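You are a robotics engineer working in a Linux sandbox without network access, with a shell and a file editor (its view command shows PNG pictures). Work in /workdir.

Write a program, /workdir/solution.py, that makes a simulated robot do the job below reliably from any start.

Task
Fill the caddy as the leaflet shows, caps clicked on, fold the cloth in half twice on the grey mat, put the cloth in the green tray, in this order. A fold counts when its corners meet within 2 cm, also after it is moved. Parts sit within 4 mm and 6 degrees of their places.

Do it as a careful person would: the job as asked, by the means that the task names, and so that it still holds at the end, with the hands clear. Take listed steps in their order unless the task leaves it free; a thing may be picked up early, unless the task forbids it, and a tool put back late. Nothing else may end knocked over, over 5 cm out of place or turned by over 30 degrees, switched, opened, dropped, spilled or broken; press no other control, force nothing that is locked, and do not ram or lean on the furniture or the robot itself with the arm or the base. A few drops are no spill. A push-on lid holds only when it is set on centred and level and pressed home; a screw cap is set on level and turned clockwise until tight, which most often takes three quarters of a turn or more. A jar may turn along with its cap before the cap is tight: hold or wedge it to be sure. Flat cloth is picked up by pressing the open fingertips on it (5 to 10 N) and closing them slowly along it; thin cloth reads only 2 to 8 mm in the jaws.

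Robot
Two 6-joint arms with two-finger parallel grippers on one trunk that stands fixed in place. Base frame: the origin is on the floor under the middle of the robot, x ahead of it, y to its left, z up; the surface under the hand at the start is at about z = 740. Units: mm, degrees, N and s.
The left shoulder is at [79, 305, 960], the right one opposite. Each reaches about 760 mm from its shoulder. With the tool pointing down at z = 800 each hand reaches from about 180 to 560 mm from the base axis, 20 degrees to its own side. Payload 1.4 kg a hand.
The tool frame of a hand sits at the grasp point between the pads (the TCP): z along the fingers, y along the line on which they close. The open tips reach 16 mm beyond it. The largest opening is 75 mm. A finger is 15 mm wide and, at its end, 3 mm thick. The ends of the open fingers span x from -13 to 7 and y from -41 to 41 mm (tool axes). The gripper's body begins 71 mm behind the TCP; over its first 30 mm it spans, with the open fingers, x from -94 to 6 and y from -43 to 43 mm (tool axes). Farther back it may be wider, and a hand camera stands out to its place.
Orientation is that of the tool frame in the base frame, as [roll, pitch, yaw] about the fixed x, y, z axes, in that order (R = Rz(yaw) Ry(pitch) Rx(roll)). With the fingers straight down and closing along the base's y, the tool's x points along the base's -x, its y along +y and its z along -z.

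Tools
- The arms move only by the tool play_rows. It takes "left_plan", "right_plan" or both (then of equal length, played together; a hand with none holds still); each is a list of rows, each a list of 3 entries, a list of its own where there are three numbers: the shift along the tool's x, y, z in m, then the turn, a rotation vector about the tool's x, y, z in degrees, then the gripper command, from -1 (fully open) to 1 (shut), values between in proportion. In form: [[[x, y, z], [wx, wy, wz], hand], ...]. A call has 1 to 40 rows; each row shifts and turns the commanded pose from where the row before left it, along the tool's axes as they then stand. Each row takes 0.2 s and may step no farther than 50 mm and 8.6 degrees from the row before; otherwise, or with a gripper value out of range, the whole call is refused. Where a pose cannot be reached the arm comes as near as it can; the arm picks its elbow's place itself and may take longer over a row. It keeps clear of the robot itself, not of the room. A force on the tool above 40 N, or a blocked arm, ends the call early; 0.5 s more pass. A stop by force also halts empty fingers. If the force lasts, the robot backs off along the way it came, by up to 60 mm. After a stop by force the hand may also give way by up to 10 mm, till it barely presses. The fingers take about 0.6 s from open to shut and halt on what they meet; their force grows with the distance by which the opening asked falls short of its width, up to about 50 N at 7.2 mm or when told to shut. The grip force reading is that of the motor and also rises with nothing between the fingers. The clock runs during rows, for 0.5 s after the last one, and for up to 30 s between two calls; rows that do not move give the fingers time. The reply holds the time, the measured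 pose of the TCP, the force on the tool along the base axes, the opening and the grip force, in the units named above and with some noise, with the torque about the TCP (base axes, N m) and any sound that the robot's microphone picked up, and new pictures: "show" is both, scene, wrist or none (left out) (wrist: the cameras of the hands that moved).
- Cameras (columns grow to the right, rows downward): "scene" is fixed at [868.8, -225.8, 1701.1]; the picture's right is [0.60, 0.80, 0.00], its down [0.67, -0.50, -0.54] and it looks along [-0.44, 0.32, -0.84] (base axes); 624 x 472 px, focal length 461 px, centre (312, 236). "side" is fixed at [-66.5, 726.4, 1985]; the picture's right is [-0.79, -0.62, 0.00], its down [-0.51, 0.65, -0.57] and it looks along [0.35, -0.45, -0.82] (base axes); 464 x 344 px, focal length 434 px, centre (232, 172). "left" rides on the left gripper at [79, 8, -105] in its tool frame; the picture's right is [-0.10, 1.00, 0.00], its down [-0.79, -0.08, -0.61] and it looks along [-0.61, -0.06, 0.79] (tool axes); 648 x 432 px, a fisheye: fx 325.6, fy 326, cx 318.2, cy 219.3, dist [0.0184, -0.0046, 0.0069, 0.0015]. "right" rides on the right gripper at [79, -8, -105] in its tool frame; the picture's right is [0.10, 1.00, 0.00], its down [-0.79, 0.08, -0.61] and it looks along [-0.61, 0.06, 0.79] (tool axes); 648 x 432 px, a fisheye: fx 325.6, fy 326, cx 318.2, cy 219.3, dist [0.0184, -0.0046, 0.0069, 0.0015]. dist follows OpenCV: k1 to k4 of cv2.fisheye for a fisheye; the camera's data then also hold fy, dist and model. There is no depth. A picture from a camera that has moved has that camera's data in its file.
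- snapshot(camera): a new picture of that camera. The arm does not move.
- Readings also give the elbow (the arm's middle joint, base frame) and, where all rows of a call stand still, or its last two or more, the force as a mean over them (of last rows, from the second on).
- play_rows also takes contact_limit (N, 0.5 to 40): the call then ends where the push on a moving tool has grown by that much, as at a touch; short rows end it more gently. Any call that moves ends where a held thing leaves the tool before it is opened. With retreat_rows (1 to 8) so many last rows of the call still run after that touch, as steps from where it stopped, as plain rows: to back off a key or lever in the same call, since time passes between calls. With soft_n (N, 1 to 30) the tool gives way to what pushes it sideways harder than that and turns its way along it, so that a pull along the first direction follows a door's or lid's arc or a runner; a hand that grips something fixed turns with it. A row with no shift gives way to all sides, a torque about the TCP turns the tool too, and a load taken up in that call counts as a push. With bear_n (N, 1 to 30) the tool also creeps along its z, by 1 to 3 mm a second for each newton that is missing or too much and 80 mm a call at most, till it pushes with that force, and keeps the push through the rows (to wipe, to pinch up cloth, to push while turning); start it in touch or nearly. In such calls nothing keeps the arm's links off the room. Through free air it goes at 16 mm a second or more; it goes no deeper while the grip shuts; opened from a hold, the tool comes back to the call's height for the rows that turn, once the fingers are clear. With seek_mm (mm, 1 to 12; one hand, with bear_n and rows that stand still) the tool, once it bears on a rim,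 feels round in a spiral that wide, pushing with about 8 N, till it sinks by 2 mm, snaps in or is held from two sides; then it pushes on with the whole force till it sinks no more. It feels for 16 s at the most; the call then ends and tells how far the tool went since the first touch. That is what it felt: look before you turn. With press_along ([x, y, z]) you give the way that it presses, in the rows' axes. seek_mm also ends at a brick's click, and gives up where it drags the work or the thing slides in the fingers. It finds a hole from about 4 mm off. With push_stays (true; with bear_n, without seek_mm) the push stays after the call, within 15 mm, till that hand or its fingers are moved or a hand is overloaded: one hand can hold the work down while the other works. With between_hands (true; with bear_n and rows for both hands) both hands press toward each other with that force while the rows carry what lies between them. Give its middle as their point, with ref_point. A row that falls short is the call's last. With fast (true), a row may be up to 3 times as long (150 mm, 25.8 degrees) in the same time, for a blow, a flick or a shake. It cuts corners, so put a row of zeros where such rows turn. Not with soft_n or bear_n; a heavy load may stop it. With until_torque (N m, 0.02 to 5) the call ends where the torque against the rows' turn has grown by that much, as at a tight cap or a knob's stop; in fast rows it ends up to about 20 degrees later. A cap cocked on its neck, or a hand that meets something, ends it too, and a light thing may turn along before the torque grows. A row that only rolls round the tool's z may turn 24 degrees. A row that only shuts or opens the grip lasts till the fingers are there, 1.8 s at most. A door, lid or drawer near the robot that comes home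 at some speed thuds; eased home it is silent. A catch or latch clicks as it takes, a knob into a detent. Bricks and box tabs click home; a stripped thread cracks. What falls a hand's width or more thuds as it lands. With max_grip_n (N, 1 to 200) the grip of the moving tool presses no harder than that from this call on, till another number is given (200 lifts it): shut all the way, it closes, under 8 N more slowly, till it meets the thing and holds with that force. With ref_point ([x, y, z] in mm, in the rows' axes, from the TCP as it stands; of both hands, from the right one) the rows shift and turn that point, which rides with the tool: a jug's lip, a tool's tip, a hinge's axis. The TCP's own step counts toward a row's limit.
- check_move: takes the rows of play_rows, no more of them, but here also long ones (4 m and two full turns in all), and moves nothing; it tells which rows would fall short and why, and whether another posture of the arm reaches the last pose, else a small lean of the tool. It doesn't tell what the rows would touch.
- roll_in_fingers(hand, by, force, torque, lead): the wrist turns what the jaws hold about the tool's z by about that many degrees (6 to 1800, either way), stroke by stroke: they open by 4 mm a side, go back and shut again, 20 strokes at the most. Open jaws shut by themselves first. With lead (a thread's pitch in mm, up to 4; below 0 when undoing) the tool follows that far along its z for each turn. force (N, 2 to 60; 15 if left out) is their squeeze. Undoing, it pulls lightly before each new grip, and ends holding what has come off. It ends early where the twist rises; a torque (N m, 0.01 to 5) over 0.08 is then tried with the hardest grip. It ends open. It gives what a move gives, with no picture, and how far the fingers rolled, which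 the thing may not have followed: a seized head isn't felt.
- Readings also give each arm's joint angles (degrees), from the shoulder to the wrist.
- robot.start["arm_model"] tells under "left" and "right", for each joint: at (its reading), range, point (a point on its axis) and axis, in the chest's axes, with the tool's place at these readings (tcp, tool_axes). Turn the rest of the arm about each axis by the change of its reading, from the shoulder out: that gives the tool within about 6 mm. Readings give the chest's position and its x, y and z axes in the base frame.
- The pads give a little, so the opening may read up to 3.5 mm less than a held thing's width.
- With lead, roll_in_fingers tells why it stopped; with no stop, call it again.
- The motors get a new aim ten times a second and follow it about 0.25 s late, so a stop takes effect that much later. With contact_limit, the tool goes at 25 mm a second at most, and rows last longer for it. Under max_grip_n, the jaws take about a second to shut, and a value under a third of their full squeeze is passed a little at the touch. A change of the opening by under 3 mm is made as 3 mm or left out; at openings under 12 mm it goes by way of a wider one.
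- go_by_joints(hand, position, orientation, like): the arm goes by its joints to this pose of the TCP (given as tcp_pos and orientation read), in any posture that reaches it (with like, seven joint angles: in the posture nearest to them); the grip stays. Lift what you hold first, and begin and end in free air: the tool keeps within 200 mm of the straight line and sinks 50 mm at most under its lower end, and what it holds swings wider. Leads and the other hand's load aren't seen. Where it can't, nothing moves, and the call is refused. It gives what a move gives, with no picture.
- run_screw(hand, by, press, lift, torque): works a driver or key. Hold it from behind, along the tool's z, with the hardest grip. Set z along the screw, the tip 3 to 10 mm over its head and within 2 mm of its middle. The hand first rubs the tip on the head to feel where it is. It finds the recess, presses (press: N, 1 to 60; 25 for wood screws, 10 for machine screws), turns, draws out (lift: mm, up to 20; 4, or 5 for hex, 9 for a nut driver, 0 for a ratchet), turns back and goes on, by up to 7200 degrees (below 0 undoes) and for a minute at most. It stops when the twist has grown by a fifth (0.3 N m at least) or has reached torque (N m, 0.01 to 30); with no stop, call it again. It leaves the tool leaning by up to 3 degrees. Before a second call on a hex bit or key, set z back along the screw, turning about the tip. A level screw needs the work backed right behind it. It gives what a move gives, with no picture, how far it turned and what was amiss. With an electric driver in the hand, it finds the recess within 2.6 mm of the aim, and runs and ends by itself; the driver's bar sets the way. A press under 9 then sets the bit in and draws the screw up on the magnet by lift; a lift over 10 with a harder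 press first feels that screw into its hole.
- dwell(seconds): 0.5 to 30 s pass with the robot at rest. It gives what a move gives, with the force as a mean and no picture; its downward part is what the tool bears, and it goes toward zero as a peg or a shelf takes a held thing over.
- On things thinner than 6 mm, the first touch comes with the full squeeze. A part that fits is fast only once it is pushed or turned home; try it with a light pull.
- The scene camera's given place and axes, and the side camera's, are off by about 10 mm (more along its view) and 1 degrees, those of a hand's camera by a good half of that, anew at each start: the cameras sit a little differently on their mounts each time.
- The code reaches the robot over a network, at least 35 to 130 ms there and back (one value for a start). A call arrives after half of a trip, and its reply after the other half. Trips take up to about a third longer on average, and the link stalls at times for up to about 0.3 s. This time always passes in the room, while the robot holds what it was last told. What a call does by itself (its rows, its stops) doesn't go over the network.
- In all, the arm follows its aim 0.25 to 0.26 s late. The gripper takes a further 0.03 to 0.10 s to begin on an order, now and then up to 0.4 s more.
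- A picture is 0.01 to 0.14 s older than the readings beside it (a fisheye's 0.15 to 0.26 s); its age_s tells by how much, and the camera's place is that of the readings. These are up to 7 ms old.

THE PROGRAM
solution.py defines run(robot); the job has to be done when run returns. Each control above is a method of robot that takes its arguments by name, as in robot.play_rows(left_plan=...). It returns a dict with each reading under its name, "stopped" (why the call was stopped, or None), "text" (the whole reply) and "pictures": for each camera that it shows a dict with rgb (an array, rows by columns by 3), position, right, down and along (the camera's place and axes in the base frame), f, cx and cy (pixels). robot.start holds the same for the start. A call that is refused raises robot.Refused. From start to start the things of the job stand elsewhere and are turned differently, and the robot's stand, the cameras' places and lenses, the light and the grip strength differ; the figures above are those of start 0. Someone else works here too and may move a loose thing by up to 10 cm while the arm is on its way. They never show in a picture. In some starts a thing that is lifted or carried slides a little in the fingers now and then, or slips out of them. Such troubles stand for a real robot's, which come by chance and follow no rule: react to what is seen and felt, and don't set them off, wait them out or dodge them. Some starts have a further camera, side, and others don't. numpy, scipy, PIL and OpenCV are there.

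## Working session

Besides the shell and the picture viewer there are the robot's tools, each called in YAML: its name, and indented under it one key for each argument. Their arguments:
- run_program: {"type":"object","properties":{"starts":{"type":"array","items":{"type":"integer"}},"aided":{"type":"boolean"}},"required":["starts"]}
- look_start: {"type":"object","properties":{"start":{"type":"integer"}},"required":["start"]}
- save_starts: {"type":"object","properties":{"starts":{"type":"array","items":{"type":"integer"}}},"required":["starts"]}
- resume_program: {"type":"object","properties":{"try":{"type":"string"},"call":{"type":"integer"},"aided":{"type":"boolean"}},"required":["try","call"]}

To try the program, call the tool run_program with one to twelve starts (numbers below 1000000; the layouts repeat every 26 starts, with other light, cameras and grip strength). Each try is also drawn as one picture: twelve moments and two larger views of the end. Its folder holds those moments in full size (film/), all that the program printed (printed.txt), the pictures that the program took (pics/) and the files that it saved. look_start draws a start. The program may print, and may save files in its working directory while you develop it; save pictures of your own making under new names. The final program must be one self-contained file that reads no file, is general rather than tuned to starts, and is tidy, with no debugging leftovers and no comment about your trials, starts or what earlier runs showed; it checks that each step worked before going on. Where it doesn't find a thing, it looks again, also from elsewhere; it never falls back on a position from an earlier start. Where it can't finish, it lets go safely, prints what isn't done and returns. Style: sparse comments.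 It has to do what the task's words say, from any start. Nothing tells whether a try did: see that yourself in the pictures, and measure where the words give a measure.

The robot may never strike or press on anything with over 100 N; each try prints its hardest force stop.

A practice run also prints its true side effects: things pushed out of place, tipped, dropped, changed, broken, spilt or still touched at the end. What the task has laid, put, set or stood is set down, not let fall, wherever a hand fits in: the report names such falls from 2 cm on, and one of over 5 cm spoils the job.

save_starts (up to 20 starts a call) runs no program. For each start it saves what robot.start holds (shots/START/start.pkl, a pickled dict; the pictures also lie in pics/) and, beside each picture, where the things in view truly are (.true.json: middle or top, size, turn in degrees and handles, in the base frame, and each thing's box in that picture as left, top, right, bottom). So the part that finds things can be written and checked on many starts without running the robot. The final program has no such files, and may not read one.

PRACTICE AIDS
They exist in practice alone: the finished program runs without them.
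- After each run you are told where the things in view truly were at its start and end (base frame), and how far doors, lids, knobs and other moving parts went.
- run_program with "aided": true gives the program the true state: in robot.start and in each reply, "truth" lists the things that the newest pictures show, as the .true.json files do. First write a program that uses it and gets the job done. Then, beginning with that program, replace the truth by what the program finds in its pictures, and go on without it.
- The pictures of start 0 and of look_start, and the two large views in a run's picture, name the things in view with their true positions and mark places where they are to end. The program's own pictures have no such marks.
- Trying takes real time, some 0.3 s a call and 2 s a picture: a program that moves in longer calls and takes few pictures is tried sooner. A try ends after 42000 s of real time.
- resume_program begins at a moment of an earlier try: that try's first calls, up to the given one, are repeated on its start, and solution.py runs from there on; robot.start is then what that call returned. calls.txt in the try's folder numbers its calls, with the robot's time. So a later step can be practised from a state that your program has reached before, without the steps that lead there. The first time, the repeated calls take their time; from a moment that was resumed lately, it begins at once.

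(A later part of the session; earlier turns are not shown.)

resume_program:
  try: "083_start4"
  call: 53
  aided: true

```text
start 4: the program ran to its end; ended at 201 s after 28 calls; force stops 0; side effects: none; picture: runs/107_start4/film.png
truly, at the start (base frame, mm): marker caddy middle [601.0, 348.0, 763.0], turned 131.0 degrees; black marker middle [373.0, 447.0, 755.0], turned -90.0 degrees; blue marker middle [373.0, 535.0, 755.0], turned -90.0 degrees; red marker middle [373.0, 405.0, 755.0], turned -90.0 degrees; green marker middle [373.0, 491.0, 755.0], turned -90.0 degrees; board eraser middle [580.0, 525.0, 755.0], turned 60.0 degrees; board spray bottle middle [388.0, 284.0, 798.0], turned -156.0 degrees; black marker cap middle [320.0, 331.0, 750.0], turned -85.0 degrees; blue marker cap middle [431.0, 357.0, 750.0], turned -128.0 degrees; red marker cap middle [476.0, 251.0, 751.0], turned 85.0 degrees; green marker cap middle [487.0, 554.0, 750.0], turned 136.0 degrees; cloth middle [511.0, 55.0, 744.0], its own corners [[341.0, 189.0, 743.0], [376.0, -115.0, 743.0], [681.0, -74.0, 743.0], [648.0, 213.0, 743.0]], 99% lying open; grey mat top [484.0, 45.0, 742.0], turned -90.0 degrees; tray top [662.0, -274.0, 744.0], turned -88.0 degrees
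truly, at the end (base frame, mm): marker caddy middle [601.0, 348.0, 763.0], turned 131.0 degrees; black marker middle [373.0, 447.0, 755.0], turned -90.0 degrees; blue marker middle [373.0, 535.0, 755.0], turned -90.0 degrees; red marker middle [373.0, 405.0, 755.0], turned -90.0 degrees; green marker middle [373.0, 491.0, 755.0], turned -90.0 degrees; board eraser middle [580.0, 525.0, 755.0], turned 60.0 degrees; board spray bottle middle [388.0, 284.0, 798.0], turned -156.0 degrees; black marker cap middle [320.0, 331.0, 750.0], turned -85.0 degrees; blue marker cap middle [431.0, 357.0, 750.0], turned -128.0 degrees; red marker cap middle [476.0, 251.0, 751.0], turned 85.0 degrees; green marker cap middle [487.0, 554.0, 750.0], turned 136.0 degrees; cloth middle [366.0, 26.0, 744.0], its own corners [[443.0, 171.0, 745.0], [429.0, -124.0, 754.0], [426.0, -132.0, 743.0], [446.0, 175.0, 743.0]], 52% lying open; grey mat top [484.0, 45.0, 742.0], turned -90.0 degrees; tray top [662.0, -274.0, 744.0], turned -88.0 degrees
```

```bash
cd /workdir && ./cs.sh 107 | tail -18; ./cv.sh 4 '107*/v_*'
```

```text
== runs/107_start4
VARIANT {}
start [ 30. -316. 340.] [-14. 8. 15. 0. 0. 1.]
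behind [-26. 8. 8.] [-14. 8. 15. 0. 0. 1.]
over [-13. 10. 7.] [-7. 7. 14. 0. 0. 1.]
press [-13. 11. 1.] [1. 8. 2. 0. 0. 0.]
dwell [-13. 11. 1.] [1. 8. 2. 0. 0. 0.]
risen [-13. 10. 37.] [-4. 8. 12. 0. 0. 1.]
end UNSEEN
start [-51. 263. 338.] [-9. 0. 15. 0. 0. 1.]
behind [-22. 1. 7.] [-9. 0. 15. 0. 0. 1.]
over [-6. 0. 7.] [-5. -1. 6. 0. 0. 1.]
press [-5. 0. 0.] [-5. -1. 1. 0. 0. 0.]
dwell [-5. 0. 0.] [-5. -1. 1. 0. 0. 0.]
risen [-5. 0. 36.] [-5. -1. 3. 0. 0. 1.]
end UNSEEN
```

View /workdir/tmp/a.png

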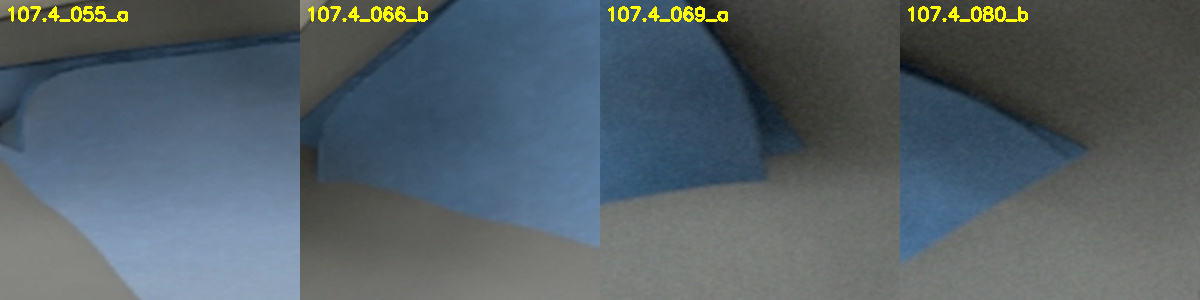

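```bash
cd /workdir && cat > dev/ph.py <<'EOF'
def run(robot):
    robot = Rec(robot)
    try:
        pick_variant(); b = restore(Folder, robot)
        for arm, k, base, steps in ((b.right, 1, 2, ((12, 2), (12, 8), (16, 20))), (b.left, 0, 3, ((-10, 2), (-10, 8), (2, 2)))):
            out = unit(np.array([1., HAND[arm.side], 0])); F = np.array([out, np.cross(UP, out), UP]); c = level(b.corners()[base])
            say = lambda tag: log('%-6s' % tag, ((b.tip(arm) - c) @ F.T).round(), ((b.corners()[[k, base]] - c) @ F.T).round().ravel())
            tip = level(b.corners()[k])
            tool = b.posture(arm, tip - 16 * out + 8 * UP, out, -HAND[arm.side], [0], width=0, also=[40 * UP])
            b.hover(arm, tool, 0); b.glide(arm, tool); b.settle(arm, tip - 16 * out + 8 * UP, TIP, 1.2)
            for on, force in steps:
                b.nudge(arm, tip + on * out + 8 * UP - b.tip(arm), TIP, 4)
                b.nudge(arm, -4 * UP, TIP, free=False)
                b.play({arm: np.linspace(arm.order, b.bearing_on(arm, -force * UP, TIP), 4)[1:]}); say('press %d' % force)
                b.relax(arm); b.nudge(arm, 22 * UP, TIP, 2); say('risen')
            b.rise(arm); b.park(arm)
    except Exception: print(traceback.format_exc()[-300:]); log(traceback.format_exc())
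EOF
./var.sh 083 "[{}]" dbg cdbg ph
```

```text
(no output)
```

resume_program:
  try: "083_start4"
  call: 53
  aided: true

```text
start 4: the program ran to its end; ended at 193 s after 43 calls; force stops 0; side effects: none; picture: runs/108_start4/film.png
truly, at the start (base frame, mm): marker caddy middle [601.0, 348.0, 763.0], turned 131.0 degrees; black marker middle [373.0, 447.0, 755.0], turned -90.0 degrees; blue marker middle [373.0, 535.0, 755.0], turned -90.0 degrees; red marker middle [373.0, 405.0, 755.0], turned -90.0 degrees; green marker middle [373.0, 491.0, 755.0], turned -90.0 degrees; board eraser middle [580.0, 525.0, 755.0], turned 60.0 degrees; board spray bottle middle [388.0, 284.0, 798.0], turned -156.0 degrees; black marker cap middle [320.0, 331.0, 750.0], turned -85.0 degrees; blue marker cap middle [431.0, 357.0, 750.0], turned -128.0 degrees; red marker cap middle [476.0, 251.0, 751.0], turned 85.0 degrees; green marker cap middle [487.0, 554.0, 750.0], turned 136.0 degrees; cloth middle [511.0, 55.0, 744.0], its own corners [[341.0, 189.0, 743.0], [376.0, -115.0, 743.0], [681.0, -74.0, 743.0], [648.0, 213.0, 743.0]], 99% lying open; grey mat top [484.0, 45.0, 742.0], turned -90.0 degrees; tray top [662.0, -274.0, 744.0], turned -88.0 degrees
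truly, at the end (base frame, mm): marker caddy middle [601.0, 348.0, 763.0], turned 131.0 degrees; black marker middle [373.0, 447.0, 755.0], turned -90.0 degrees; blue marker middle [373.0, 535.0, 755.0], turned -90.0 degrees; red marker middle [373.0, 405.0, 755.0], turned -90.0 degrees; green marker middle [373.0, 491.0, 755.0], turned -90.0 degrees; board eraser middle [580.0, 525.0, 755.0], turned 60.0 degrees; board spray bottle middle [388.0, 284.0, 798.0], turned -156.0 degrees; black marker cap middle [320.0, 331.0, 750.0], turned -85.0 degrees; blue marker cap middle [431.0, 357.0, 750.0], turned -128.0 degrees; red marker cap middle [476.0, 251.0, 751.0], turned 85.0 degrees; green marker cap middle [487.0, 554.0, 750.0], turned 136.0 degrees; cloth middle [366.0, 26.0, 744.0], its own corners [[443.0, 171.0, 745.0], [428.0, -125.0, 752.0], [426.0, -132.0, 743.0], [446.0, 175.0, 743.0]], 52% lying open; grey mat top [484.0, 45.0, 742.0], turned -90.0 degrees; tray top [662.0, -274.0, 744.0], turned -88.0 degrees
```

```bash
cd /workdir && ./cs.sh 108 | tail -12
```

```text
press 2 [-1. 8. 2.] [1. 6. 1. 0. 0. 0.]
risen [-1. 6. 22.] [-3. 7. 11. 0. 0. 1.]
press 8 [-2. 8. 1.] [-1. 6. 1. 0. 0. 0.]
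risen [-4. 5. 24.] [-4. 6. 11. 0. 0. 1.]
press 20 [ 2. 6. -1.] [-3. 6. 7. 0. 0. 0.]
risen [ 2. 5. 22.] [-4. 6. 10. 0. 0. 1.]
press 2 [-17. -0. 1.] [-5. -1. 1. 0. 0. 0.]
risen [-18. 3. 22.] [-5. -1. 3. 0. 0. 1.]
press 8 [-18. 2. 0.] [-5. -1. 1. 0. 0. 1.]
risen [-19. 2. 24.] [-5. -1. 3. 0. 0. 1.]
press 2 [-6. 0. 2.] [-4. -0. 1. 0. 0. 0.]
risen [-7. 1. 23.] [-5. -1. 3. 0. 0. 1.]
```

```bash
cd /workdir
cat > dev/ph.py <<'EOF'
def run(robot):
    robot = Rec(robot)
    try:
        pick_variant(); b = restore(Folder, robot); C = b.corners(); left = unit(level(C[3]) - level(C[2])); ahead = np.cross(left, UP); mid = level(C[2] + C[3]) * [.5, .5, 1]
        b.tell('start')
        for arm in b.arms:
            for side in (112, 38):
                tool = b.posture(arm, mid - 138 * ahead + HAND[arm.side] * side * left + 4 * UP, left, -1, [0], width=50, also=[40 * UP])
                b.hover(arm, tool, 50); b.touch(arm, tool, -6 * UP); b.tell('press'); b.relax(arm); b.rise(arm); b.tell('risen')
            b.tell('look', None, b.gaze(mid - 138 * ahead + HAND[arm.side] * 154 * left, 150., along_=left, arms=[arm])); b.park(arm)
    except Exception: print(traceback.format_exc()[-300:]); log(traceback.format_exc())
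EOF
./var.sh 083 "[{}]" dbg cdbg ph
```

```text
(no output)
```

resume_program:
  try: "083_start4"
  call: 53
  aided: true

```text
start 4: the program ran to its end; ended at 193 s after 38 calls; force stops 0; side effects: none; picture: runs/109_start4/film.png
truly, at the start (base frame, mm): marker caddy middle [601.0, 348.0, 763.0], turned 131.0 degrees; black marker middle [373.0, 447.0, 755.0], turned -90.0 degrees; blue marker middle [373.0, 535.0, 755.0], turned -90.0 degrees; red marker middle [373.0, 405.0, 755.0], turned -90.0 degrees; green marker middle [373.0, 491.0, 755.0], turned -90.0 degrees; board eraser middle [580.0, 525.0, 755.0], turned 60.0 degrees; board spray bottle middle [388.0, 284.0, 798.0], turned -156.0 degrees; black marker cap middle [320.0, 331.0, 750.0], turned -85.0 degrees; blue marker cap middle [431.0, 357.0, 750.0], turned -128.0 degrees; red marker cap middle [476.0, 251.0, 751.0], turned 85.0 degrees; green marker cap middle [487.0, 554.0, 750.0], turned 136.0 degrees; cloth middle [511.0, 55.0, 744.0], its own corners [[341.0, 189.0, 743.0], [376.0, -115.0, 743.0], [681.0, -74.0, 743.0], [648.0, 213.0, 743.0]], 99% lying open; grey mat top [484.0, 45.0, 742.0], turned -90.0 degrees; tray top [662.0, -274.0, 744.0], turned -88.0 degrees
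truly, at the end (base frame, mm): marker caddy middle [601.0, 348.0, 763.0], turned 131.0 degrees; black marker middle [373.0, 447.0, 755.0], turned -90.0 degrees; blue marker middle [373.0, 535.0, 755.0], turned -90.0 degrees; red marker middle [373.0, 405.0, 755.0], turned -90.0 degrees; green marker middle [373.0, 491.0, 755.0], turned -90.0 degrees; board eraser middle [580.0, 525.0, 755.0], turned 60.0 degrees; board spray bottle middle [388.0, 284.0, 798.0], turned -156.0 degrees; black marker cap middle [320.0, 331.0, 750.0], turned -85.0 degrees; blue marker cap middle [431.0, 357.0, 750.0], turned -128.0 degrees; red marker cap middle [476.0, 251.0, 751.0], turned 85.0 degrees; green marker cap middle [487.0, 554.0, 750.0], turned 136.0 degrees; cloth middle [366.0, 26.0, 744.0], its own corners [[439.0, 169.0, 757.0], [422.0, -117.0, 757.0], [426.0, -132.0, 743.0], [446.0, 175.0, 743.0]], 52% lying open; grey mat top [484.0, 45.0, 742.0], turned -90.0 degrees; tray top [662.0, -274.0, 744.0], turned -88.0 degrees
```

```bash
cd /workdir && ./cs.sh 109 | tail -12; ./cv.sh 4 '109*/v_*'
```

```text
VARIANT {}
start 53 -7, -6, 14| -4, 16, 14| 286 308 top 15 36.5 35.7 
press 59 -7, -6, 14| -4, 16, 14| 286 308 top 15 50.4 35.7 
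risen 61 -7, -6, 14| -4, 16, 14| 286 308 top 15 50.4 35.7 
press 66 -7, -6, 14| -4, 16, 14| 286 308 top 15 50.4 35.7 
risen 68 -7, -6, 14| -4, 16, 14| 286 308 top 15 50.4 35.7 
look 71 -7, -6, 14| -4, 16, 14| 286 308 top 15 75.0 35.7 
press 78 -7, -6, 14| -4, 15, 14| 287 308 top 15 75.0 49.8 
risen 80 -7, -6, 14| -4, 15, 14| 287 308 top 15 75.0 49.8 
press 86 -7, -6, 14| -4, 15, 14| 287 308 top 15 75.0 49.6 
risen 88 -7, -6, 14| -4, 15, 14| 287 308 top 15 75.0 49.8 
look 90 -7, -6, 14| -4, 15, 14| 287 308 top 15 75.0 74.7 
```

View /workdir/tmp/a.png

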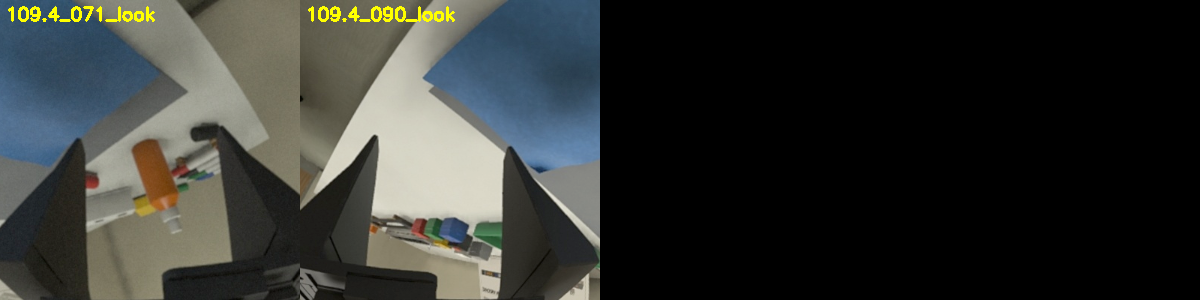

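```bash
cd /workdir
cat > dev/ph.py <<'EOF'
def run(robot):
    robot = Rec(robot)
    try:
        pick_variant(); b = restore(Folder, robot); c, (ahead, across) = b.stack; arm = b.right
        b.tell('start'); b.shot('start')
        def iron(spot, way, width, force):
            tool = b.posture(arm, spot + 6 * UP, way, 1, [0], width=width, also=[40 * UP])
            b.hover(arm, tool, width); b.touch(arm, tool, -force * UP); b.tell('press'); b.relax(arm); b.rise(arm); b.tell('risen')
        b.tell('look', None, b.gaze(c - 100 * across, 170., along_=ahead, arms=[arm]))
        for back in (115, 38): iron(c - 138 * across - back * ahead, ahead, 50, 5)
        b.tell('look', None, b.gaze(c - 100 * across, 170., along_=ahead, arms=[arm]))
        iron(c - 6 * (ahead + across), unit(ahead + across), 0, 3)
        b.tell('look', None, b.look(arm)); b.park(arm); b.shot('end'); b.stage = 2; checkpoint(b, 'ironed')
    except Exception: print(traceback.format_exc()[-300:]); log(traceback.format_exc())
EOF
./var.sh 091 "[{}]" dbg cdbg ph
```

```text
(no output)
```

resume_program:
  try: "091_start4"
  call: 76
  aided: true

```text
start 4: the program ran to its end; ended at 224 s after 31 calls; force stops 0; side effects: none; picture: runs/110_start4/film.png
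truly, at the start (base frame, mm): marker caddy middle [601.0, 348.0, 763.0], turned 131.0 degrees; black marker middle [373.0, 447.0, 755.0], turned -90.0 degrees; blue marker middle [373.0, 535.0, 755.0], turned -90.0 degrees; red marker middle [373.0, 405.0, 755.0], turned -90.0 degrees; green marker middle [373.0, 491.0, 755.0], turned -90.0 degrees; board eraser middle [580.0, 525.0, 755.0], turned 60.0 degrees; board spray bottle middle [388.0, 284.0, 798.0], turned -156.0 degrees; black marker cap middle [320.0, 331.0, 750.0], turned -85.0 degrees; blue marker cap middle [431.0, 357.0, 750.0], turned -128.0 degrees; red marker cap middle [476.0, 251.0, 751.0], turned 85.0 degrees; green marker cap middle [487.0, 554.0, 750.0], turned 136.0 degrees; cloth middle [511.0, 55.0, 744.0], its own corners [[341.0, 189.0, 743.0], [376.0, -115.0, 743.0], [681.0, -74.0, 743.0], [648.0, 213.0, 743.0]], 99% lying open; grey mat top [484.0, 45.0, 742.0], turned -90.0 degrees; tray top [662.0, -274.0, 744.0], turned -88.0 degrees
truly, at the end (base frame, mm): marker caddy middle [601.0, 348.0, 763.0], turned 131.0 degrees; black marker middle [373.0, 447.0, 755.0], turned -90.0 degrees; blue marker middle [373.0, 535.0, 755.0], turned -90.0 degrees; red marker middle [373.0, 405.0, 755.0], turned -90.0 degrees; green marker middle [373.0, 491.0, 755.0], turned -90.0 degrees; board eraser middle [580.0, 525.0, 755.0], turned 60.0 degrees; board spray bottle middle [388.0, 284.0, 798.0], turned -156.0 degrees; black marker cap middle [320.0, 331.0, 750.0], turned -85.0 degrees; blue marker cap middle [431.0, 357.0, 750.0], turned -128.0 degrees; red marker cap middle [476.0, 251.0, 751.0], turned 85.0 degrees; green marker cap middle [487.0, 554.0, 750.0], turned 136.0 degrees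; cloth middle [366.0, -60.0, 747.0], its own corners [[432.0, -128.0, 746.0], [436.0, -135.0, 753.0], [426.0, -132.0, 743.0], [432.0, -119.0, 749.0]], 27% lying open; grey mat top [484.0, 45.0, 742.0], turned -90.0 degrees; tray top [662.0, -274.0, 744.0], turned -88.0 degrees
```

```bash
cd /workdir && ./cs.sh 110 | tail -12; ./cv.sh 5 '110*/[sv]_*'
```

```text
== runs/110_start4
VARIANT {}
start 76 5, 4, 3| 8, 0, 12| -1, 1, 10| SPREAD 14 xy 9 top 28 35.9 35.7 
look 79 5, 4, 3| 8, 0, 12| -1, 1, 10| SPREAD 14 xy 9 top 28 35.9 74.7 
press 85 5, 4, 3| 8, -1, 12| 5, 9, 18| SPREAD 21 xy 10 top 25 35.9 49.6 
risen 87 5, 4, 3| 8, -1, 12| 5, 9, 18| SPREAD 21 xy 10 top 25 35.9 49.8 
press 92 5, 4, 3| 9, -1, 11| 9, 18, 15| SPREAD 25 xy 20 top 24 35.9 49.6 
risen 94 5, 4, 3| 9, -1, 11| 7, 13, 12| SPREAD 19 xy 15 top 24 35.9 49.8 
look 96 5, 4, 3| 9, -1, 11| 7, 13, 12| SPREAD 19 xy 15 top 24 35.9 74.7 
press 102 6, 4, 1| 11, -4, 8| 5, 14, 2| SPREAD 20 xy 19 top 22 35.9 0.0 
risen 104 6, 4, 3| 10, -3, 10| 6, 13, 6| SPREAD 17 xy 16 top 22 35.9 0.0 
look 105 6, 4, 3| 10, -3, 10| 6, 13, 6| SPREAD 17 xy 16 top 22 35.9 0.0 
```

View /workdir/tmp/a.png

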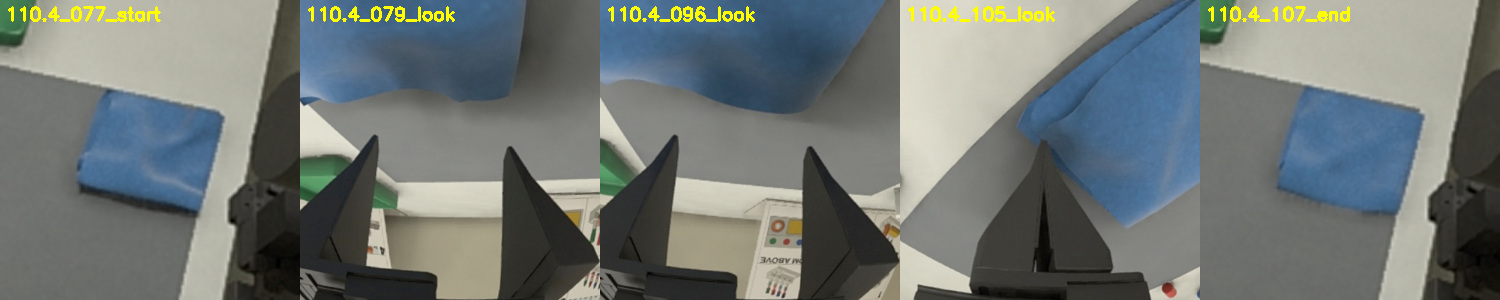

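```bash
cd /workdir
python3 - <<'EOF'
from ed import *
f='src/m_cloth.py'
s=open(f).read()
i=s.index('    def draping(self')
s=s[:i]+'''    def draping(self, arm, grip):
        """The hand's side to grip with, the way that the corners are to point in the tray and the poses that lead there: the least slanted choice."""
        options = []
        for arm.facing, yaw, reach in product(K('facings', (1,)), K('yaws', (45, 135, 225, 315)), (1, .85, .7, .55)):
            with suppress(Stuck):
                way = rot(2, yaw) @ self.tray.pose.R[:, 0]
                end = level(self.tray.pose.p + K('corner', 90) * way, TABLE + 4)
                poses = [grip()] + [self.holding(arm, end - reach * back * way + up * UP, np.cross(UP, way)) for back, up in K('drape', DRAPE)]
                slants = np.array([1 + pose.R[2, 2] for pose in poses])
                options.append((slants.mean() + slants[0] + 2 * slants[-1] + 1 - reach + 2 * (poses[-1].R[:, 1] @ way) ** 2, arm.facing, way, poses[1:]))
        if not options:
            raise Stuck('the tray is out of reach')
        return min(options, key=lambda option: option[0])[1:]

    def stow(self):
        """The right hand lifts the pack by its four corners and trails it into the tray."""
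        arm, (corner, edges), depth = self.right, self.stack, K('deepest', 10)
        out, width = unit(sum(edges)), 2 * depth + 30
        self.find(self.tray)
        self.park(self.left)
        grip = lambda: self.over(arm, corner, out, depth, width)
        arm.facing, way, poses = self.draping(arm, grip)
        log('   drape', arm.facing, 'way %.0f' % bearing(way), 'tilts', np.degrees(np.arccos([-p.R[2, 2] for p in poses])).round())  # dev
        self.hover(arm, grip(), width)
        self.straddle(arm, grip(), K('gap', 0))
        start = level(self.tip(arm))
        lift = lambda *vias: self.carry({arm: [self.holding(arm, start - back * out + up * UP, np.cross(UP, out)) for back, up in vias]})
        lift((0, 35))
        self.tell('lifted', None, self.look(arm))  # dev
        if self.corners()[:, 2].min() < MAT + 12: raise Stuck('missed')  # dev
        lift((35, 125), (100, 210), (120, 250))
        self.carry({arm: poses[:1]})
        self.shot('hang')  # dev
        self.carry({arm: poses[1:]}, 12)
        self.turned = rot(2, bearing(way) - bearing(out))  # dev
        self.tell('laid')  # dev
        self.carry({arm: [arm.tool()] * 4}, 5, K('wide4', 24))
        spot = level(self.tip(arm), TABLE + 4)
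        self.carry({arm: [self.holding(arm, spot + up * UP, np.cross(UP, way)) for up in (22, 57)]})
        self.tell('opened', None, self.look(arm))  # dev
        for back in K('pats', (0,)):
            self.pat(arm, spot - back * way + 6 * UP, np.cross(UP, way))
        self.tell('patted', None, self.look(arm))  # dev
'''
open(f,'w').write(s)
sub('src/l_pinch.py','    def scoop(self','''    def pat(self, arm, spot, way, width=0., force=4.):
        tool = self.posture(arm, spot, way, arm.facing, [0] if width else range(-45, 46, 3), width=width, also=[40 * UP], twists=(0, -15, 15, -30, 30))
        self.hover(arm, tool, width)
        self.touch(arm, tool, -force * UP)
        self.relax(arm)
        self.rise(arm)
        self.tell('pat')  # dev

    def scoop(self''')
sub('dev/cdbg.py',"    f = lambda c: '%4.0f,%4.0f,%3.0f|' % tuple(c);","    f = lambda c: '%4.0f,%4.0f,%3.0f|' % tuple(c @ getattr(self, 'turned', np.eye(3)));")
EOF
./var.sh 110 "[dict(deepest=10,pats=(0,))]" dbg cdbg cgo
```

```text
(no output)
```

resume_program:
  try: "110_start4"
  call: 107
  aided: true

```text
start 4: the program ran to its end; ended at 276 s after 14 calls; force stops 0; side effects: wb cloth is still touched; picture: runs/111_start4/film.png
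truly, at the start (base frame, mm): marker caddy middle [601.0, 348.0, 763.0], turned 131.0 degrees; black marker middle [373.0, 447.0, 755.0], turned -90.0 degrees; blue marker middle [373.0, 535.0, 755.0], turned -90.0 degrees; red marker middle [373.0, 405.0, 755.0], turned -90.0 degrees; green marker middle [373.0, 491.0, 755.0], turned -90.0 degrees; board eraser middle [580.0, 525.0, 755.0], turned 60.0 degrees; board spray bottle middle [388.0, 284.0, 798.0], turned -156.0 degrees; black marker cap middle [320.0, 331.0, 750.0], turned -85.0 degrees; blue marker cap middle [431.0, 357.0, 750.0], turned -128.0 degrees; red marker cap middle [476.0, 251.0, 751.0], turned 85.0 degrees; green marker cap middle [487.0, 554.0, 750.0], turned 136.0 degrees; cloth middle [511.0, 55.0, 744.0], its own corners [[341.0, 189.0, 743.0], [376.0, -115.0, 743.0], [681.0, -74.0, 743.0], [648.0, 213.0, 743.0]], 99% lying open; grey mat top [484.0, 45.0, 742.0], turned -90.0 degrees; tray top [662.0, -274.0, 744.0], turned -88.0 degrees
truly, at the end (base frame, mm): marker caddy middle [601.0, 348.0, 763.0], turned 131.0 degrees; black marker middle [373.0, 447.0, 755.0], turned -90.0 degrees; blue marker middle [373.0, 535.0, 755.0], turned -90.0 degrees; red marker middle [373.0, 405.0, 755.0], turned -90.0 degrees; green marker middle [373.0, 491.0, 755.0], turned -90.0 degrees; board eraser middle [580.0, 525.0, 755.0], turned 60.0 degrees; board spray bottle middle [388.0, 284.0, 798.0], turned -156.0 degrees; black marker cap middle [320.0, 331.0, 750.0], turned -85.0 degrees; blue marker cap middle [431.0, 357.0, 750.0], turned -128.0 degrees; red marker cap middle [476.0, 251.0, 751.0], turned 85.0 degrees; green marker cap middle [487.0, 554.0, 750.0], turned 136.0 degrees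; cloth middle [368.0, -67.0, 755.0], its own corners [[427.0, -136.0, 788.0], [435.0, -137.0, 756.0], [426.0, -132.0, 743.0], [422.0, -130.0, 785.0]], 25% lying open; grey mat top [484.0, 45.0, 742.0], turned -90.0 degrees; tray top [662.0, -274.0, 744.0], turned -88.0 degrees; green tray middle [662.0, -274.0, 755.0], turned -88.0 degrees; blue charging module middle [559.0, -440.0, 762.0], turned -87.0 degrees
calls 121 real 101
```

```bash
cd /workdir && ./cs.sh 111 | tail -12; ./cv.sh 5 '111*/[sv]_*'
```

```text
== runs/111_start4
VARIANT {'deepest': 10, 'pats': (0,)}
 drape 1 way -132 tilts [68. 61. 46. 32. 20. 12.] pinch right tilt 1 z 1.7 2.4 -> 3.3 inner slid -20.3 opening 2.9
lifted 121 1, -4, 45| 9, -5, 13| -4, 2, 42| SPREAD 45 xy 15 top 62 74.9 2.9 
STUCK missed
```

View /workdir/tmp/a.png

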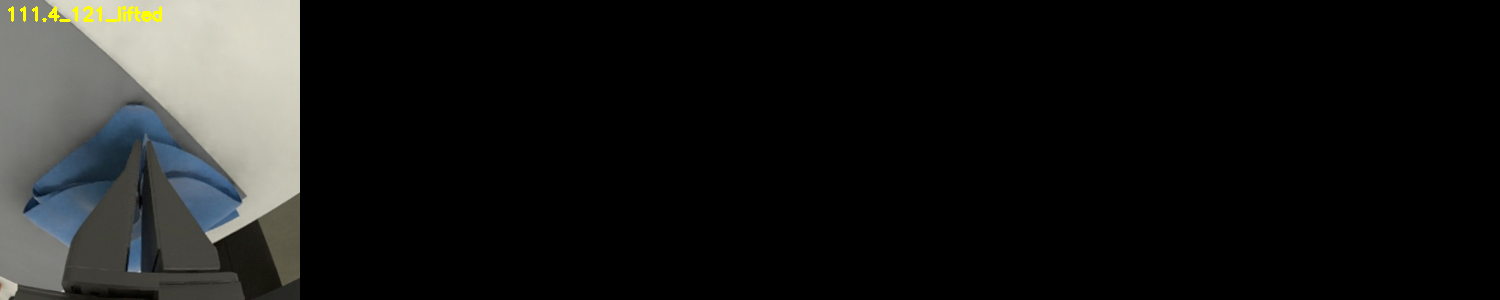

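```bash
cd /workdir && python3 - <<'EOF'
import off,numpy as np
np.set_printoptions(precision=1,suppress=True,linewidth=200)
for run,lo,hi in (('111_start4',113,120),('110_start4',99,102),('108_start4',58,66)):
  for n,name,kw,r in off.load('runs/%s/log.pkl'%run):
    if lo<=n<=hi and name!='snapshot':
        c=[t for t in r.get('truth') or [] if t['name']=='cloth']
        print(n,len(kw.get('right_plan',[])),np.sum([x[0] for x in kw.get('right_plan',[])],0)*1000,np.array(r['right_tcp_pos']),np.array(r['right_orientation']),r['right_grip_width'],r['right_ft_force'],(np.array(c[0]['own_corners'])[:,2]-742 if c else []))
EOF
```

```text
113 2 [-1.1  3.  30.1] [ 419.4 -122.4  768.9] [178.7  -0.6 -47.1] 49.6 [-5.3, -3.9, 2.2] [ 4. 11.  1.  7.]
114 1 [ 0.6 -3.2 -0. ] [ 421.7 -120.3  769.3] [178.9  -0.6 -47. ] 49.6 [-1.7, -1.9, 0.1] [ 4. 11.  1.  7.]
115 1 [-0.1 -0.4 10.6] [ 423.6 -119.6  761.9] [178.1  -0.6 -46.8] 49.6 [-2.6, -2.2, 2.4] [ 4. 10.  1.  8.]
116 3 [-7.2 14.3 16. ] [ 421.9 -120.3  759.6] [178.   -0.2 -47. ] 49.6 [-3.4, -2.8, 6.4] [ 4. 10.  1.  8.]
117 2 [  5.4  -8.6 -12.6] [ 423.2 -120.7  760.5] [178.2  -0.4 -46.9] 49.6 [-1.2, -1.3, 4.0] [ 4. 10.  1.  8.]
118 9 [0. 0. 0.] [ 420.7 -122.4  761.8] [177.6  -0.5 -47.2] 2.9 [-1.2, -0.7, 3.5] [17. 13.  0. 14.]
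119 3 [ 3.  -1.6 -8. ] [ 421.8 -123.3  763. ] [177.7  -0.5 -47.3] 2.9 [3.8, 3.0, -1.1] [17. 14.  1. 14.]
120 3 [  2.8   2.4 -32.4] [ 422.  -126.4  792.1] [178.6  -0.3 -47.5] 2.9 [0.2, 1.7, -0.7] [46. 14.  1. 44.]
99 2 [ 0.7 -0.3 30.2] [ 424.9 -125.1  778.3] [-179.5   -0.9 -137.6] 0.0 [-0.3, -0.3, 1.2] [ 4. 12.  1. 14.]
100 1 [-3.3  2.9  1.2] [ 424.1 -123.2  774.5] [-179.7   -1.3 -137.2] 0.0 [-2.0, -2.4, -0.4] [ 4. 12.  1. 11.]
101 1 [-1.  -0.1 11.4] [ 425.  -121.6  763.9] [-179.7   -1.9 -137.1] 0.0 [-1.5, -0.8, 1.7] [2. 9. 1. 3.]
102 3 [3.  1.4 8.2] [ 424.8 -121.8  763.2] [-179.6   -1.9 -137.1] 0.0 [-1.7, -0.6, 3.4] [2. 9. 1. 3.]
58 1 [ 1.2  0.3 -1.8] [ 413.9 -103.4  767.3] [-179.6   -1.1 -134.9] 0.0 [1.2, -0.4, 0.4] [15. 15.  1.  1.]
59 4 [  1.6 -28.3   2.6] [ 433.1 -125.5  767.4] [-179.3   -0.2 -139. ] 0.0 [-1.5, 0.3, 0.7] [15.  7.  1.  1.]
60 1 [-0.4 -0.   3.7] [ 433.3 -125.5  763.8] [-179.4   -0.4 -139. ] 0.0 [-1.2, -1.0, -0.8] [15.  4.  1.  1.]
61 3 [3.1 2.8 5.6] [ 432.4 -124.5  760.6] [-179.4   -0.5 -138.8] 0.0 [4.4, 1.5, 3.3] [15.  1.  0.  1.]
62 3 [-2.  -1.4 -4.1] [ 432.7 -125.2  761.3] [-179.4   -0.4 -138.9] 0.0 [3.1, 2.0, 0.7] [15.  1.  0.  1.]
63 2 [  1.8   0.2 -23.4] [ 430.8 -126.8  781.1] [-178.9    0.8 -138.9] 0.0 [4.1, 2.1, -1.3] [15. 11.  1.  1.]
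64 4 [-3.4  3.5 17.5] [ 432.  -122.3  767.2] [-179.1   -0.1 -138.4] 0.0 [-4.5, -1.4, 0.3] [15.  7.  1.  1.]
65 1 [-0.6 -0.1  3.8] [ 432.8 -122.1  764.9] [-179.1    0.1 -138.4] 0.0 [-1.1, -1.5, 1.0] [15.  5.  1.  1.]
66 3 [ 9.6  2.3 19.6] [ 431.6 -123.1  760. ] [-179.2   -0.1 -138.4] 0.0 [0.0, 0.4, 6.8] [15.  1.  0.  1.]
```

```bash
cd /workdir && for r in 092 093 094; do ./cs.sh $r | tail -7 | cut -c1-140; done; ./cv.sh 5 '094*/[sv]_*'
```

```text
 drape -1 out 138 tilts [68. 64. 52. 34. 23. 13.]
end 11.8,-9.6 pinch right tilt 10 z -0.1 9.4 -> 3.6 inner slid 0.2 opening 5.3
scooped 90 -12, 24, 19| -11, 22, 26| -13, 22, 29| SPREAD 38 xy 26 top 30 74.9 3.4 
lifted 92 -26, 21, 56| -26, 21, 64| -23, 16, 65| SPREAD 72 xy 33 top 66 74.9 3.2 
laid 96 -116, 101, 20| -120, 98, 28| -123, 98, 29| SPREAD 160 xy 157 top 59 74.9 3.0 
opened 99 -144, 104, 14| -137, 103, 13| -147, 120, 13| SPREAD 190 xy 190 top 59 74.9 30.0 
STOW 101 -144, 104, 14| -137, 103, 13| -147, 120, 13| SPREAD 190 xy 190 top 59 74.9 30.0 
 drape -1 out 139 tilts [68. 64. 48. 35. 23. 13.]
end 11.7,-9.6 pinch right tilt 8 z 0.1 8.5 -> 4.8 inner slid 0.4 opening 4.6
scooped 90 -1, -2, 7| 4, 1, 13| -1, -2, 32| SPREAD 32 xy 6 top 40 74.9 4.6 
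lifted 92 4, 1, 7| 2, -8, 11| 10, -15, 28| SPREAD 33 xy 18 top 76 74.9 4.6 
laid 96 -9, -7, 5| -2, 1, 14| -14, -3, 31| SPREAD 34 xy 14 top 54 74.9 4.6 
opened 99 -12, 9, -1| -4, 7, 13| -33, 17,-16| SPREAD 42 xy 38 top 43 74.9 29.6 
STOW 101 -12, 9, -1| -4, 7, 13| -33, 17,-16| SPREAD 42 xy 38 top 43 74.9 29.6 
 drape -1 out -131 tilts [68. 62. 48. 35. 23. 13.]
end 12.6,-8.6 pinch right tilt 10 z 0.2 9.5 -> 5.7 inner slid 0.4 opening 4.2
scooped 92 -8, 24, 24| -5, 25, 24| -9, 22, 32| SPREAD 40 xy 25 top 33 74.9 4.0 
lifted 94 -22, 31, 59| -19, 34, 59| -25, 30, 67| SPREAD 78 xy 39 top 68 74.9 3.6 
laid 97 -2,-146, 14| -1,-148, 14| -4,-144, 20| SPREAD 149 xy 148 top 69 74.9 3.6 
opened 100 -13,-156,-15| -15,-162,-14| -19,-159,-11| SPREAD 164 xy 163 top 68 74.9 29.6 
STOW 102 -13,-156,-15| -15,-162,-14| -19,-159,-11| SPREAD 164 xy 163 top 68 74.9 29.6 
```

View /workdir/tmp/a.png

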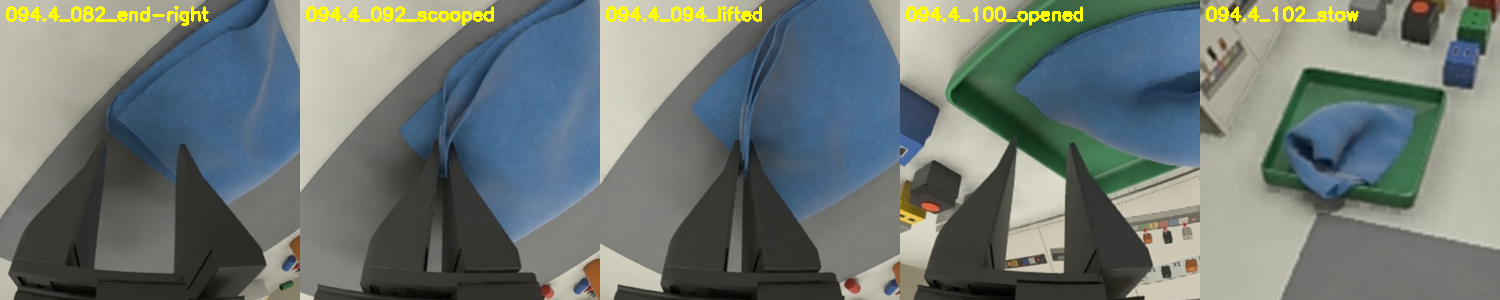

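```bash
cd /workdir
for r in 105 106; do ./cs.sh $r | tail -9 | cut -c1-140; done
```

```text
VARIANT {'lean': 12}
touch -12.0 -0.7 0.4 # 1 1 1| -4 -4 13| 1 -5 4| 3 1 14 S 14 xy 8 69.7
push 11.4 -2.4 0.8 # 12 1 1| 10 -5 13| 13 -5 5| 8 1 27 S 26 xy 8 69.7
push 20.6 0.7 7.7 # 21 4 9| 19 -2 21| 23 -3 14| 15 4 36 S 28 xy 11 69.7
push 29.5 3.2 19.5 # 33 5 21| 29 -0 34| 31 -1 25| 23 6 48 S 29 xy 11 69.7
push 38.5 3.9 26.9 # 40 4 26| 37 0 41| 41 -1 33| 48 5 66 S 41 xy 12 69.7
push 41.3 0.9 17.7 # 43 2 17| 40 -2 32| 44 -3 25| 41 4 62 S 45 xy 8 69.7
push 42.5 -0.3 2.4 # 38 -0 3| 39 -2 27| 42 -3 21| 35 2 59 S 56 xy 8 69.7
closed 47.6 3.1 4.4 # 40 3 12| 45 2 30| 48 -0 24| 42 1 67 S 55 xy 9 8.7
VARIANT {'lean': 25, 'path': [(8, -4), (14, 6), (24, 16), (36, 24), (44, 12), (44, -2)]}
touch -12.2 -0.2 1.2 # 1 1 1| -4 -5 13| 1 -5 4| 2 2 11 S 14 xy 9 69.7
push 1.6 -1.5 1.6 # 2 2 1| -2 -5 13| 3 -6 4| 3 2 14 S 14 xy 9 69.7
push 13.6 1.4 4.7 # 15 5 4| 9 -1 15| 15 -2 8| 7 4 33 S 30 xy 10 69.7
push 25.4 3.3 16.5 # 26 6 16| 22 0 28| 27 -0 20| 21 5 51 S 35 xy 8 69.7
push 37.5 2.7 24.8 # 40 5 24| 34 -1 36| 38 -0 30| 41 6 64 S 40 xy 10 69.7
push 45.0 1.3 14.6 # 47 5 13| 41 -2 26| 45 -1 22| 35 2 60 S 48 xy 12 69.7
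push 45.9 -0.6 4.6 # 42 1 2| 40 -4 20| 44 -3 16| 29 -4 54 S 54 xy 15 69.5
closed 56.5 4.7 8.5 # 30 -0 23| 53 4 22| 47 13 32| 35 -0 61 S 43 xy 23 4.4
```

```bash
cd /workdir && cp src/m_cloth.py dev/old3_m_cloth.txt && cp src/l_pinch.py dev/old3_l_pinch.txt && python3 - <<'EOF'
from ed import *
f='src/l_pinch.py'
block(f,'    def sweep_up(self','    def spread(self','''    def sweep_up(self, arm, tool, way, depth):
        """The outer finger slides lightly over the ground till it has all tips on it; then the inner one comes down, and it folds them up against that."""
        side, start = np.sign(tool.R[:, 1] @ way) * np.array([0, .5, 0]), arm.opening
        finger = lambda width: fingertip(tool.R) + np.multiply.outer(width, side)
        self.touch(arm, tool, K('side', .6) * way - K('light', 1.5) * UP, finger(-start))
        self.fingers(arm, way)  # dev
        tool, pinned = arm.tool(), depth - K('engage', 6)
        widths = np.r_[np.linspace(start, pinned + 3, int((start - pinned) / 6) + 1), np.linspace(pinned - 3, 13, int(pinned / 6) - 1), 0, 0, 0]
        lean = np.degrees(np.arcsin(2 * tool.R[2] @ side))
        R = turn(np.outer((widths < pinned) * (lean - K('level', 4)), np.cross(UP, way))) @ tool.R
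        inner = (tool * Pose(finger(start))).p - np.outer(start - np.maximum(widths, pinned), UP) * np.radians(lean)
        inner[widths < pinned, 2] -= np.radians(lean - K('level', 4)) * pinned
        path = arm.joints(Pose(inner - np.einsum('kij,kj->ki', R, finger(widths)), R))
        with suppress(Slipped):
            self.play({arm: arm.order + (path - arm.q)[1:]}, [arm.grip] + [jaw(width) for width in widths[1:-1]])
        self.fingers(arm, way)  # dev
        with suppress(Slipped):
            self.relax(arm)
        return arm.opening > HELD

''')
sub(f,"{1: 1.1, 2: K('t2', 3), 4: K('t4', 7.5)}","{1: 1.1, 2: K('t2', 6), 4: K('t4', 9)}")
f='src/m_cloth.py'
sub(f,"*place(arm.opening - depth), arm.opening)","*place(arm.opening - depth), depth)")
s=open(f).read()
i=s.index('    def over(self')
s=s[:i]+'''    def draping(self, arm, grip):
        """The hand's side to grip with, the way that the corners are to point in the tray and the poses that lead there: the least slanted choice."""
        options = []
        for arm.facing, yaw, reach in product((-1, 1), (45, 135, 225, 315), (1, .85, .7, .55)):
            with suppress(Stuck):
                way = rot(2, yaw) @ self.tray.pose.R[:, 0]
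                end = level(self.tray.pose.p + K('corner', 65) * way, TABLE + 4)
                poses = [grip()] + [self.holding(arm, end - reach * back * way + up * UP, way) for back, up in K('drape', DRAPE)]
                slants = np.array([1 + pose.R[2, 2] for pose in poses])
                options.append((slants.mean() + slants[0] + 2 * slants[-1] + 1 - reach + 2 * (poses[-1].R[:, 1] @ np.cross(UP, way)) ** 2, arm.facing, end, way, poses[1:]))
        if not options:
            raise Stuck('the tray is out of reach')
        return min(options, key=lambda option: option[0])[1:]

    def stow(self):
        """The right hand lifts the pack by its four corners and trails it into the tray."""
        arm, (corner, edges), depth = self.right, self.stack, K('deepest', 36)
        inward = -unit(sum(edges))
        self.find(self.tray)
        self.park(self.left)
        arm.facing, end, way, poses = self.draping(arm, lambda: self.astride(arm, corner, inward, arm.facing, depth, 4))
        log('   drape', arm.facing, 'way %.0f' % bearing(way), 'tilts', np.degrees(np.arccos([-p.R[2, 2] for p in poses])).round())  # dev
        self.pick(arm, corner, edges, depth, 4, [arm.facing])
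        start = level(self.tip(arm))
        lift = lambda *vias: self.carry({arm: [self.holding(arm, start + on * inward + up * UP, inward) for on, up in vias]})
        lift((0, 35))
        self.tell('lifted', None, self.look(arm))  # dev
        if self.corners()[:, 2].min() < MAT + 12: raise Stuck('missed')  # dev
        lift((35, 125), (100, 210), (120, 250))
        self.carry({arm: poses[:1]})
        self.carry({arm: poses[1:]}, 12)
        self.turned = rot(2, bearing(way))  # dev
        self.unroll({arm: (end, way)}, depth - 6, 4)
        for on in K('pats', (10, 22)):
            self.pat(arm, end + on * way + 6 * UP, way)
        self.tell('patted', None, self.look(arm))  # dev
'''
s=s.replace("DRAPE = [(240, 250), (220, 195), (165, 140), (105, 92), (45, 45), (0, 7)]","DRAPE = [(215, 240), (200, 180), (150, 128), (95, 85), (40, 42)]")
open(f,'w').write(s)
EOF
grep -n "def block" -A6 ed.py; ./var.sh 091 "[dict()]" dbg cdbg cgo
```

```text
3:def block(f,start,end,new):
4-    f='/workdir/'+f;s=open(f).read();i=s.index(start);j=s.index(end,i) if end else len(s);open(f,'w').write(s[:i]+new+s[j:])
```

resume_program:
  try: "091_start4"
  call: 76
  aided: true

```text
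start 4: the program ran to its end; ended at 214 s after 15 calls; force stops 0; side effects: wb cloth is still touched; picture: runs/112_start4/film.png
truly, at the start (base frame, mm): marker caddy middle [601.0, 348.0, 763.0], turned 131.0 degrees; black marker middle [373.0, 447.0, 755.0], turned -90.0 degrees; blue marker middle [373.0, 535.0, 755.0], turned -90.0 degrees; red marker middle [373.0, 405.0, 755.0], turned -90.0 degrees; green marker middle [373.0, 491.0, 755.0], turned -90.0 degrees; board eraser middle [580.0, 525.0, 755.0], turned 60.0 degrees; board spray bottle middle [388.0, 284.0, 798.0], turned -156.0 degrees; black marker cap middle [320.0, 331.0, 750.0], turned -85.0 degrees; blue marker cap middle [431.0, 357.0, 750.0], turned -128.0 degrees; red marker cap middle [476.0, 251.0, 751.0], turned 85.0 degrees; green marker cap middle [487.0, 554.0, 750.0], turned 136.0 degrees; cloth middle [511.0, 55.0, 744.0], its own corners [[341.0, 189.0, 743.0], [376.0, -115.0, 743.0], [681.0, -74.0, 743.0], [648.0, 213.0, 743.0]], 99% lying open; grey mat top [484.0, 45.0, 742.0], turned -90.0 degrees; tray top [662.0, -274.0, 744.0], turned -88.0 degrees
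truly, at the end (base frame, mm): marker caddy middle [601.0, 348.0, 763.0], turned 131.0 degrees; black marker middle [373.0, 447.0, 755.0], turned -90.0 degrees; blue marker middle [373.0, 535.0, 755.0], turned -90.0 degrees; red marker middle [373.0, 405.0, 755.0], turned -90.0 degrees; green marker middle [373.0, 491.0, 755.0], turned -90.0 degrees; board eraser middle [580.0, 525.0, 755.0], turned 60.0 degrees; board spray bottle middle [388.0, 284.0, 798.0], turned -156.0 degrees; black marker cap middle [320.0, 331.0, 750.0], turned -85.0 degrees; blue marker cap middle [431.0, 357.0, 750.0], turned -128.0 degrees; red marker cap middle [476.0, 251.0, 751.0], turned 85.0 degrees; green marker cap middle [487.0, 554.0, 750.0], turned 136.0 degrees; cloth middle [365.0, -62.0, 751.0], its own corners [[416.0, -107.0, 791.0], [418.0, -106.0, 788.0], [426.0, -132.0, 743.0], [414.0, -108.0, 797.0]], 25% lying open; grey mat top [484.0, 45.0, 742.0], turned -90.0 degrees; tray top [662.0, -274.0, 744.0], turned -88.0 degrees; green tray middle [662.0, -274.0, 755.0], turned -88.0 degrees; blue charging module middle [559.0, -440.0, 762.0], turned -87.0 degrees
calls 91 real 74
```

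```bash
cd /workdir && ./cs.sh 112 | tail -12; ./cv.sh 6 '112*/[sv]_*'
```

```text
== runs/112_start4
VARIANT {}
 drape -1 way -42 tilts [15. 7. 12. 13. 21.]
end 10.9,-9.5 pinch right tilt 3 z 0.5 16.0 -> 3.9 inner slid -6.6 opening 3.4
scooped 89 -10, 23, 20| -8, 24, 17| -12, 22, 26| SPREAD 36 xy 25 top 31 74.9 3.4 
lifted 91 -11, 25, 48| -9, 26, 45| -13, 24, 54| SPREAD 60 xy 27 top 55 74.9 3.4 
STUCK missed
```

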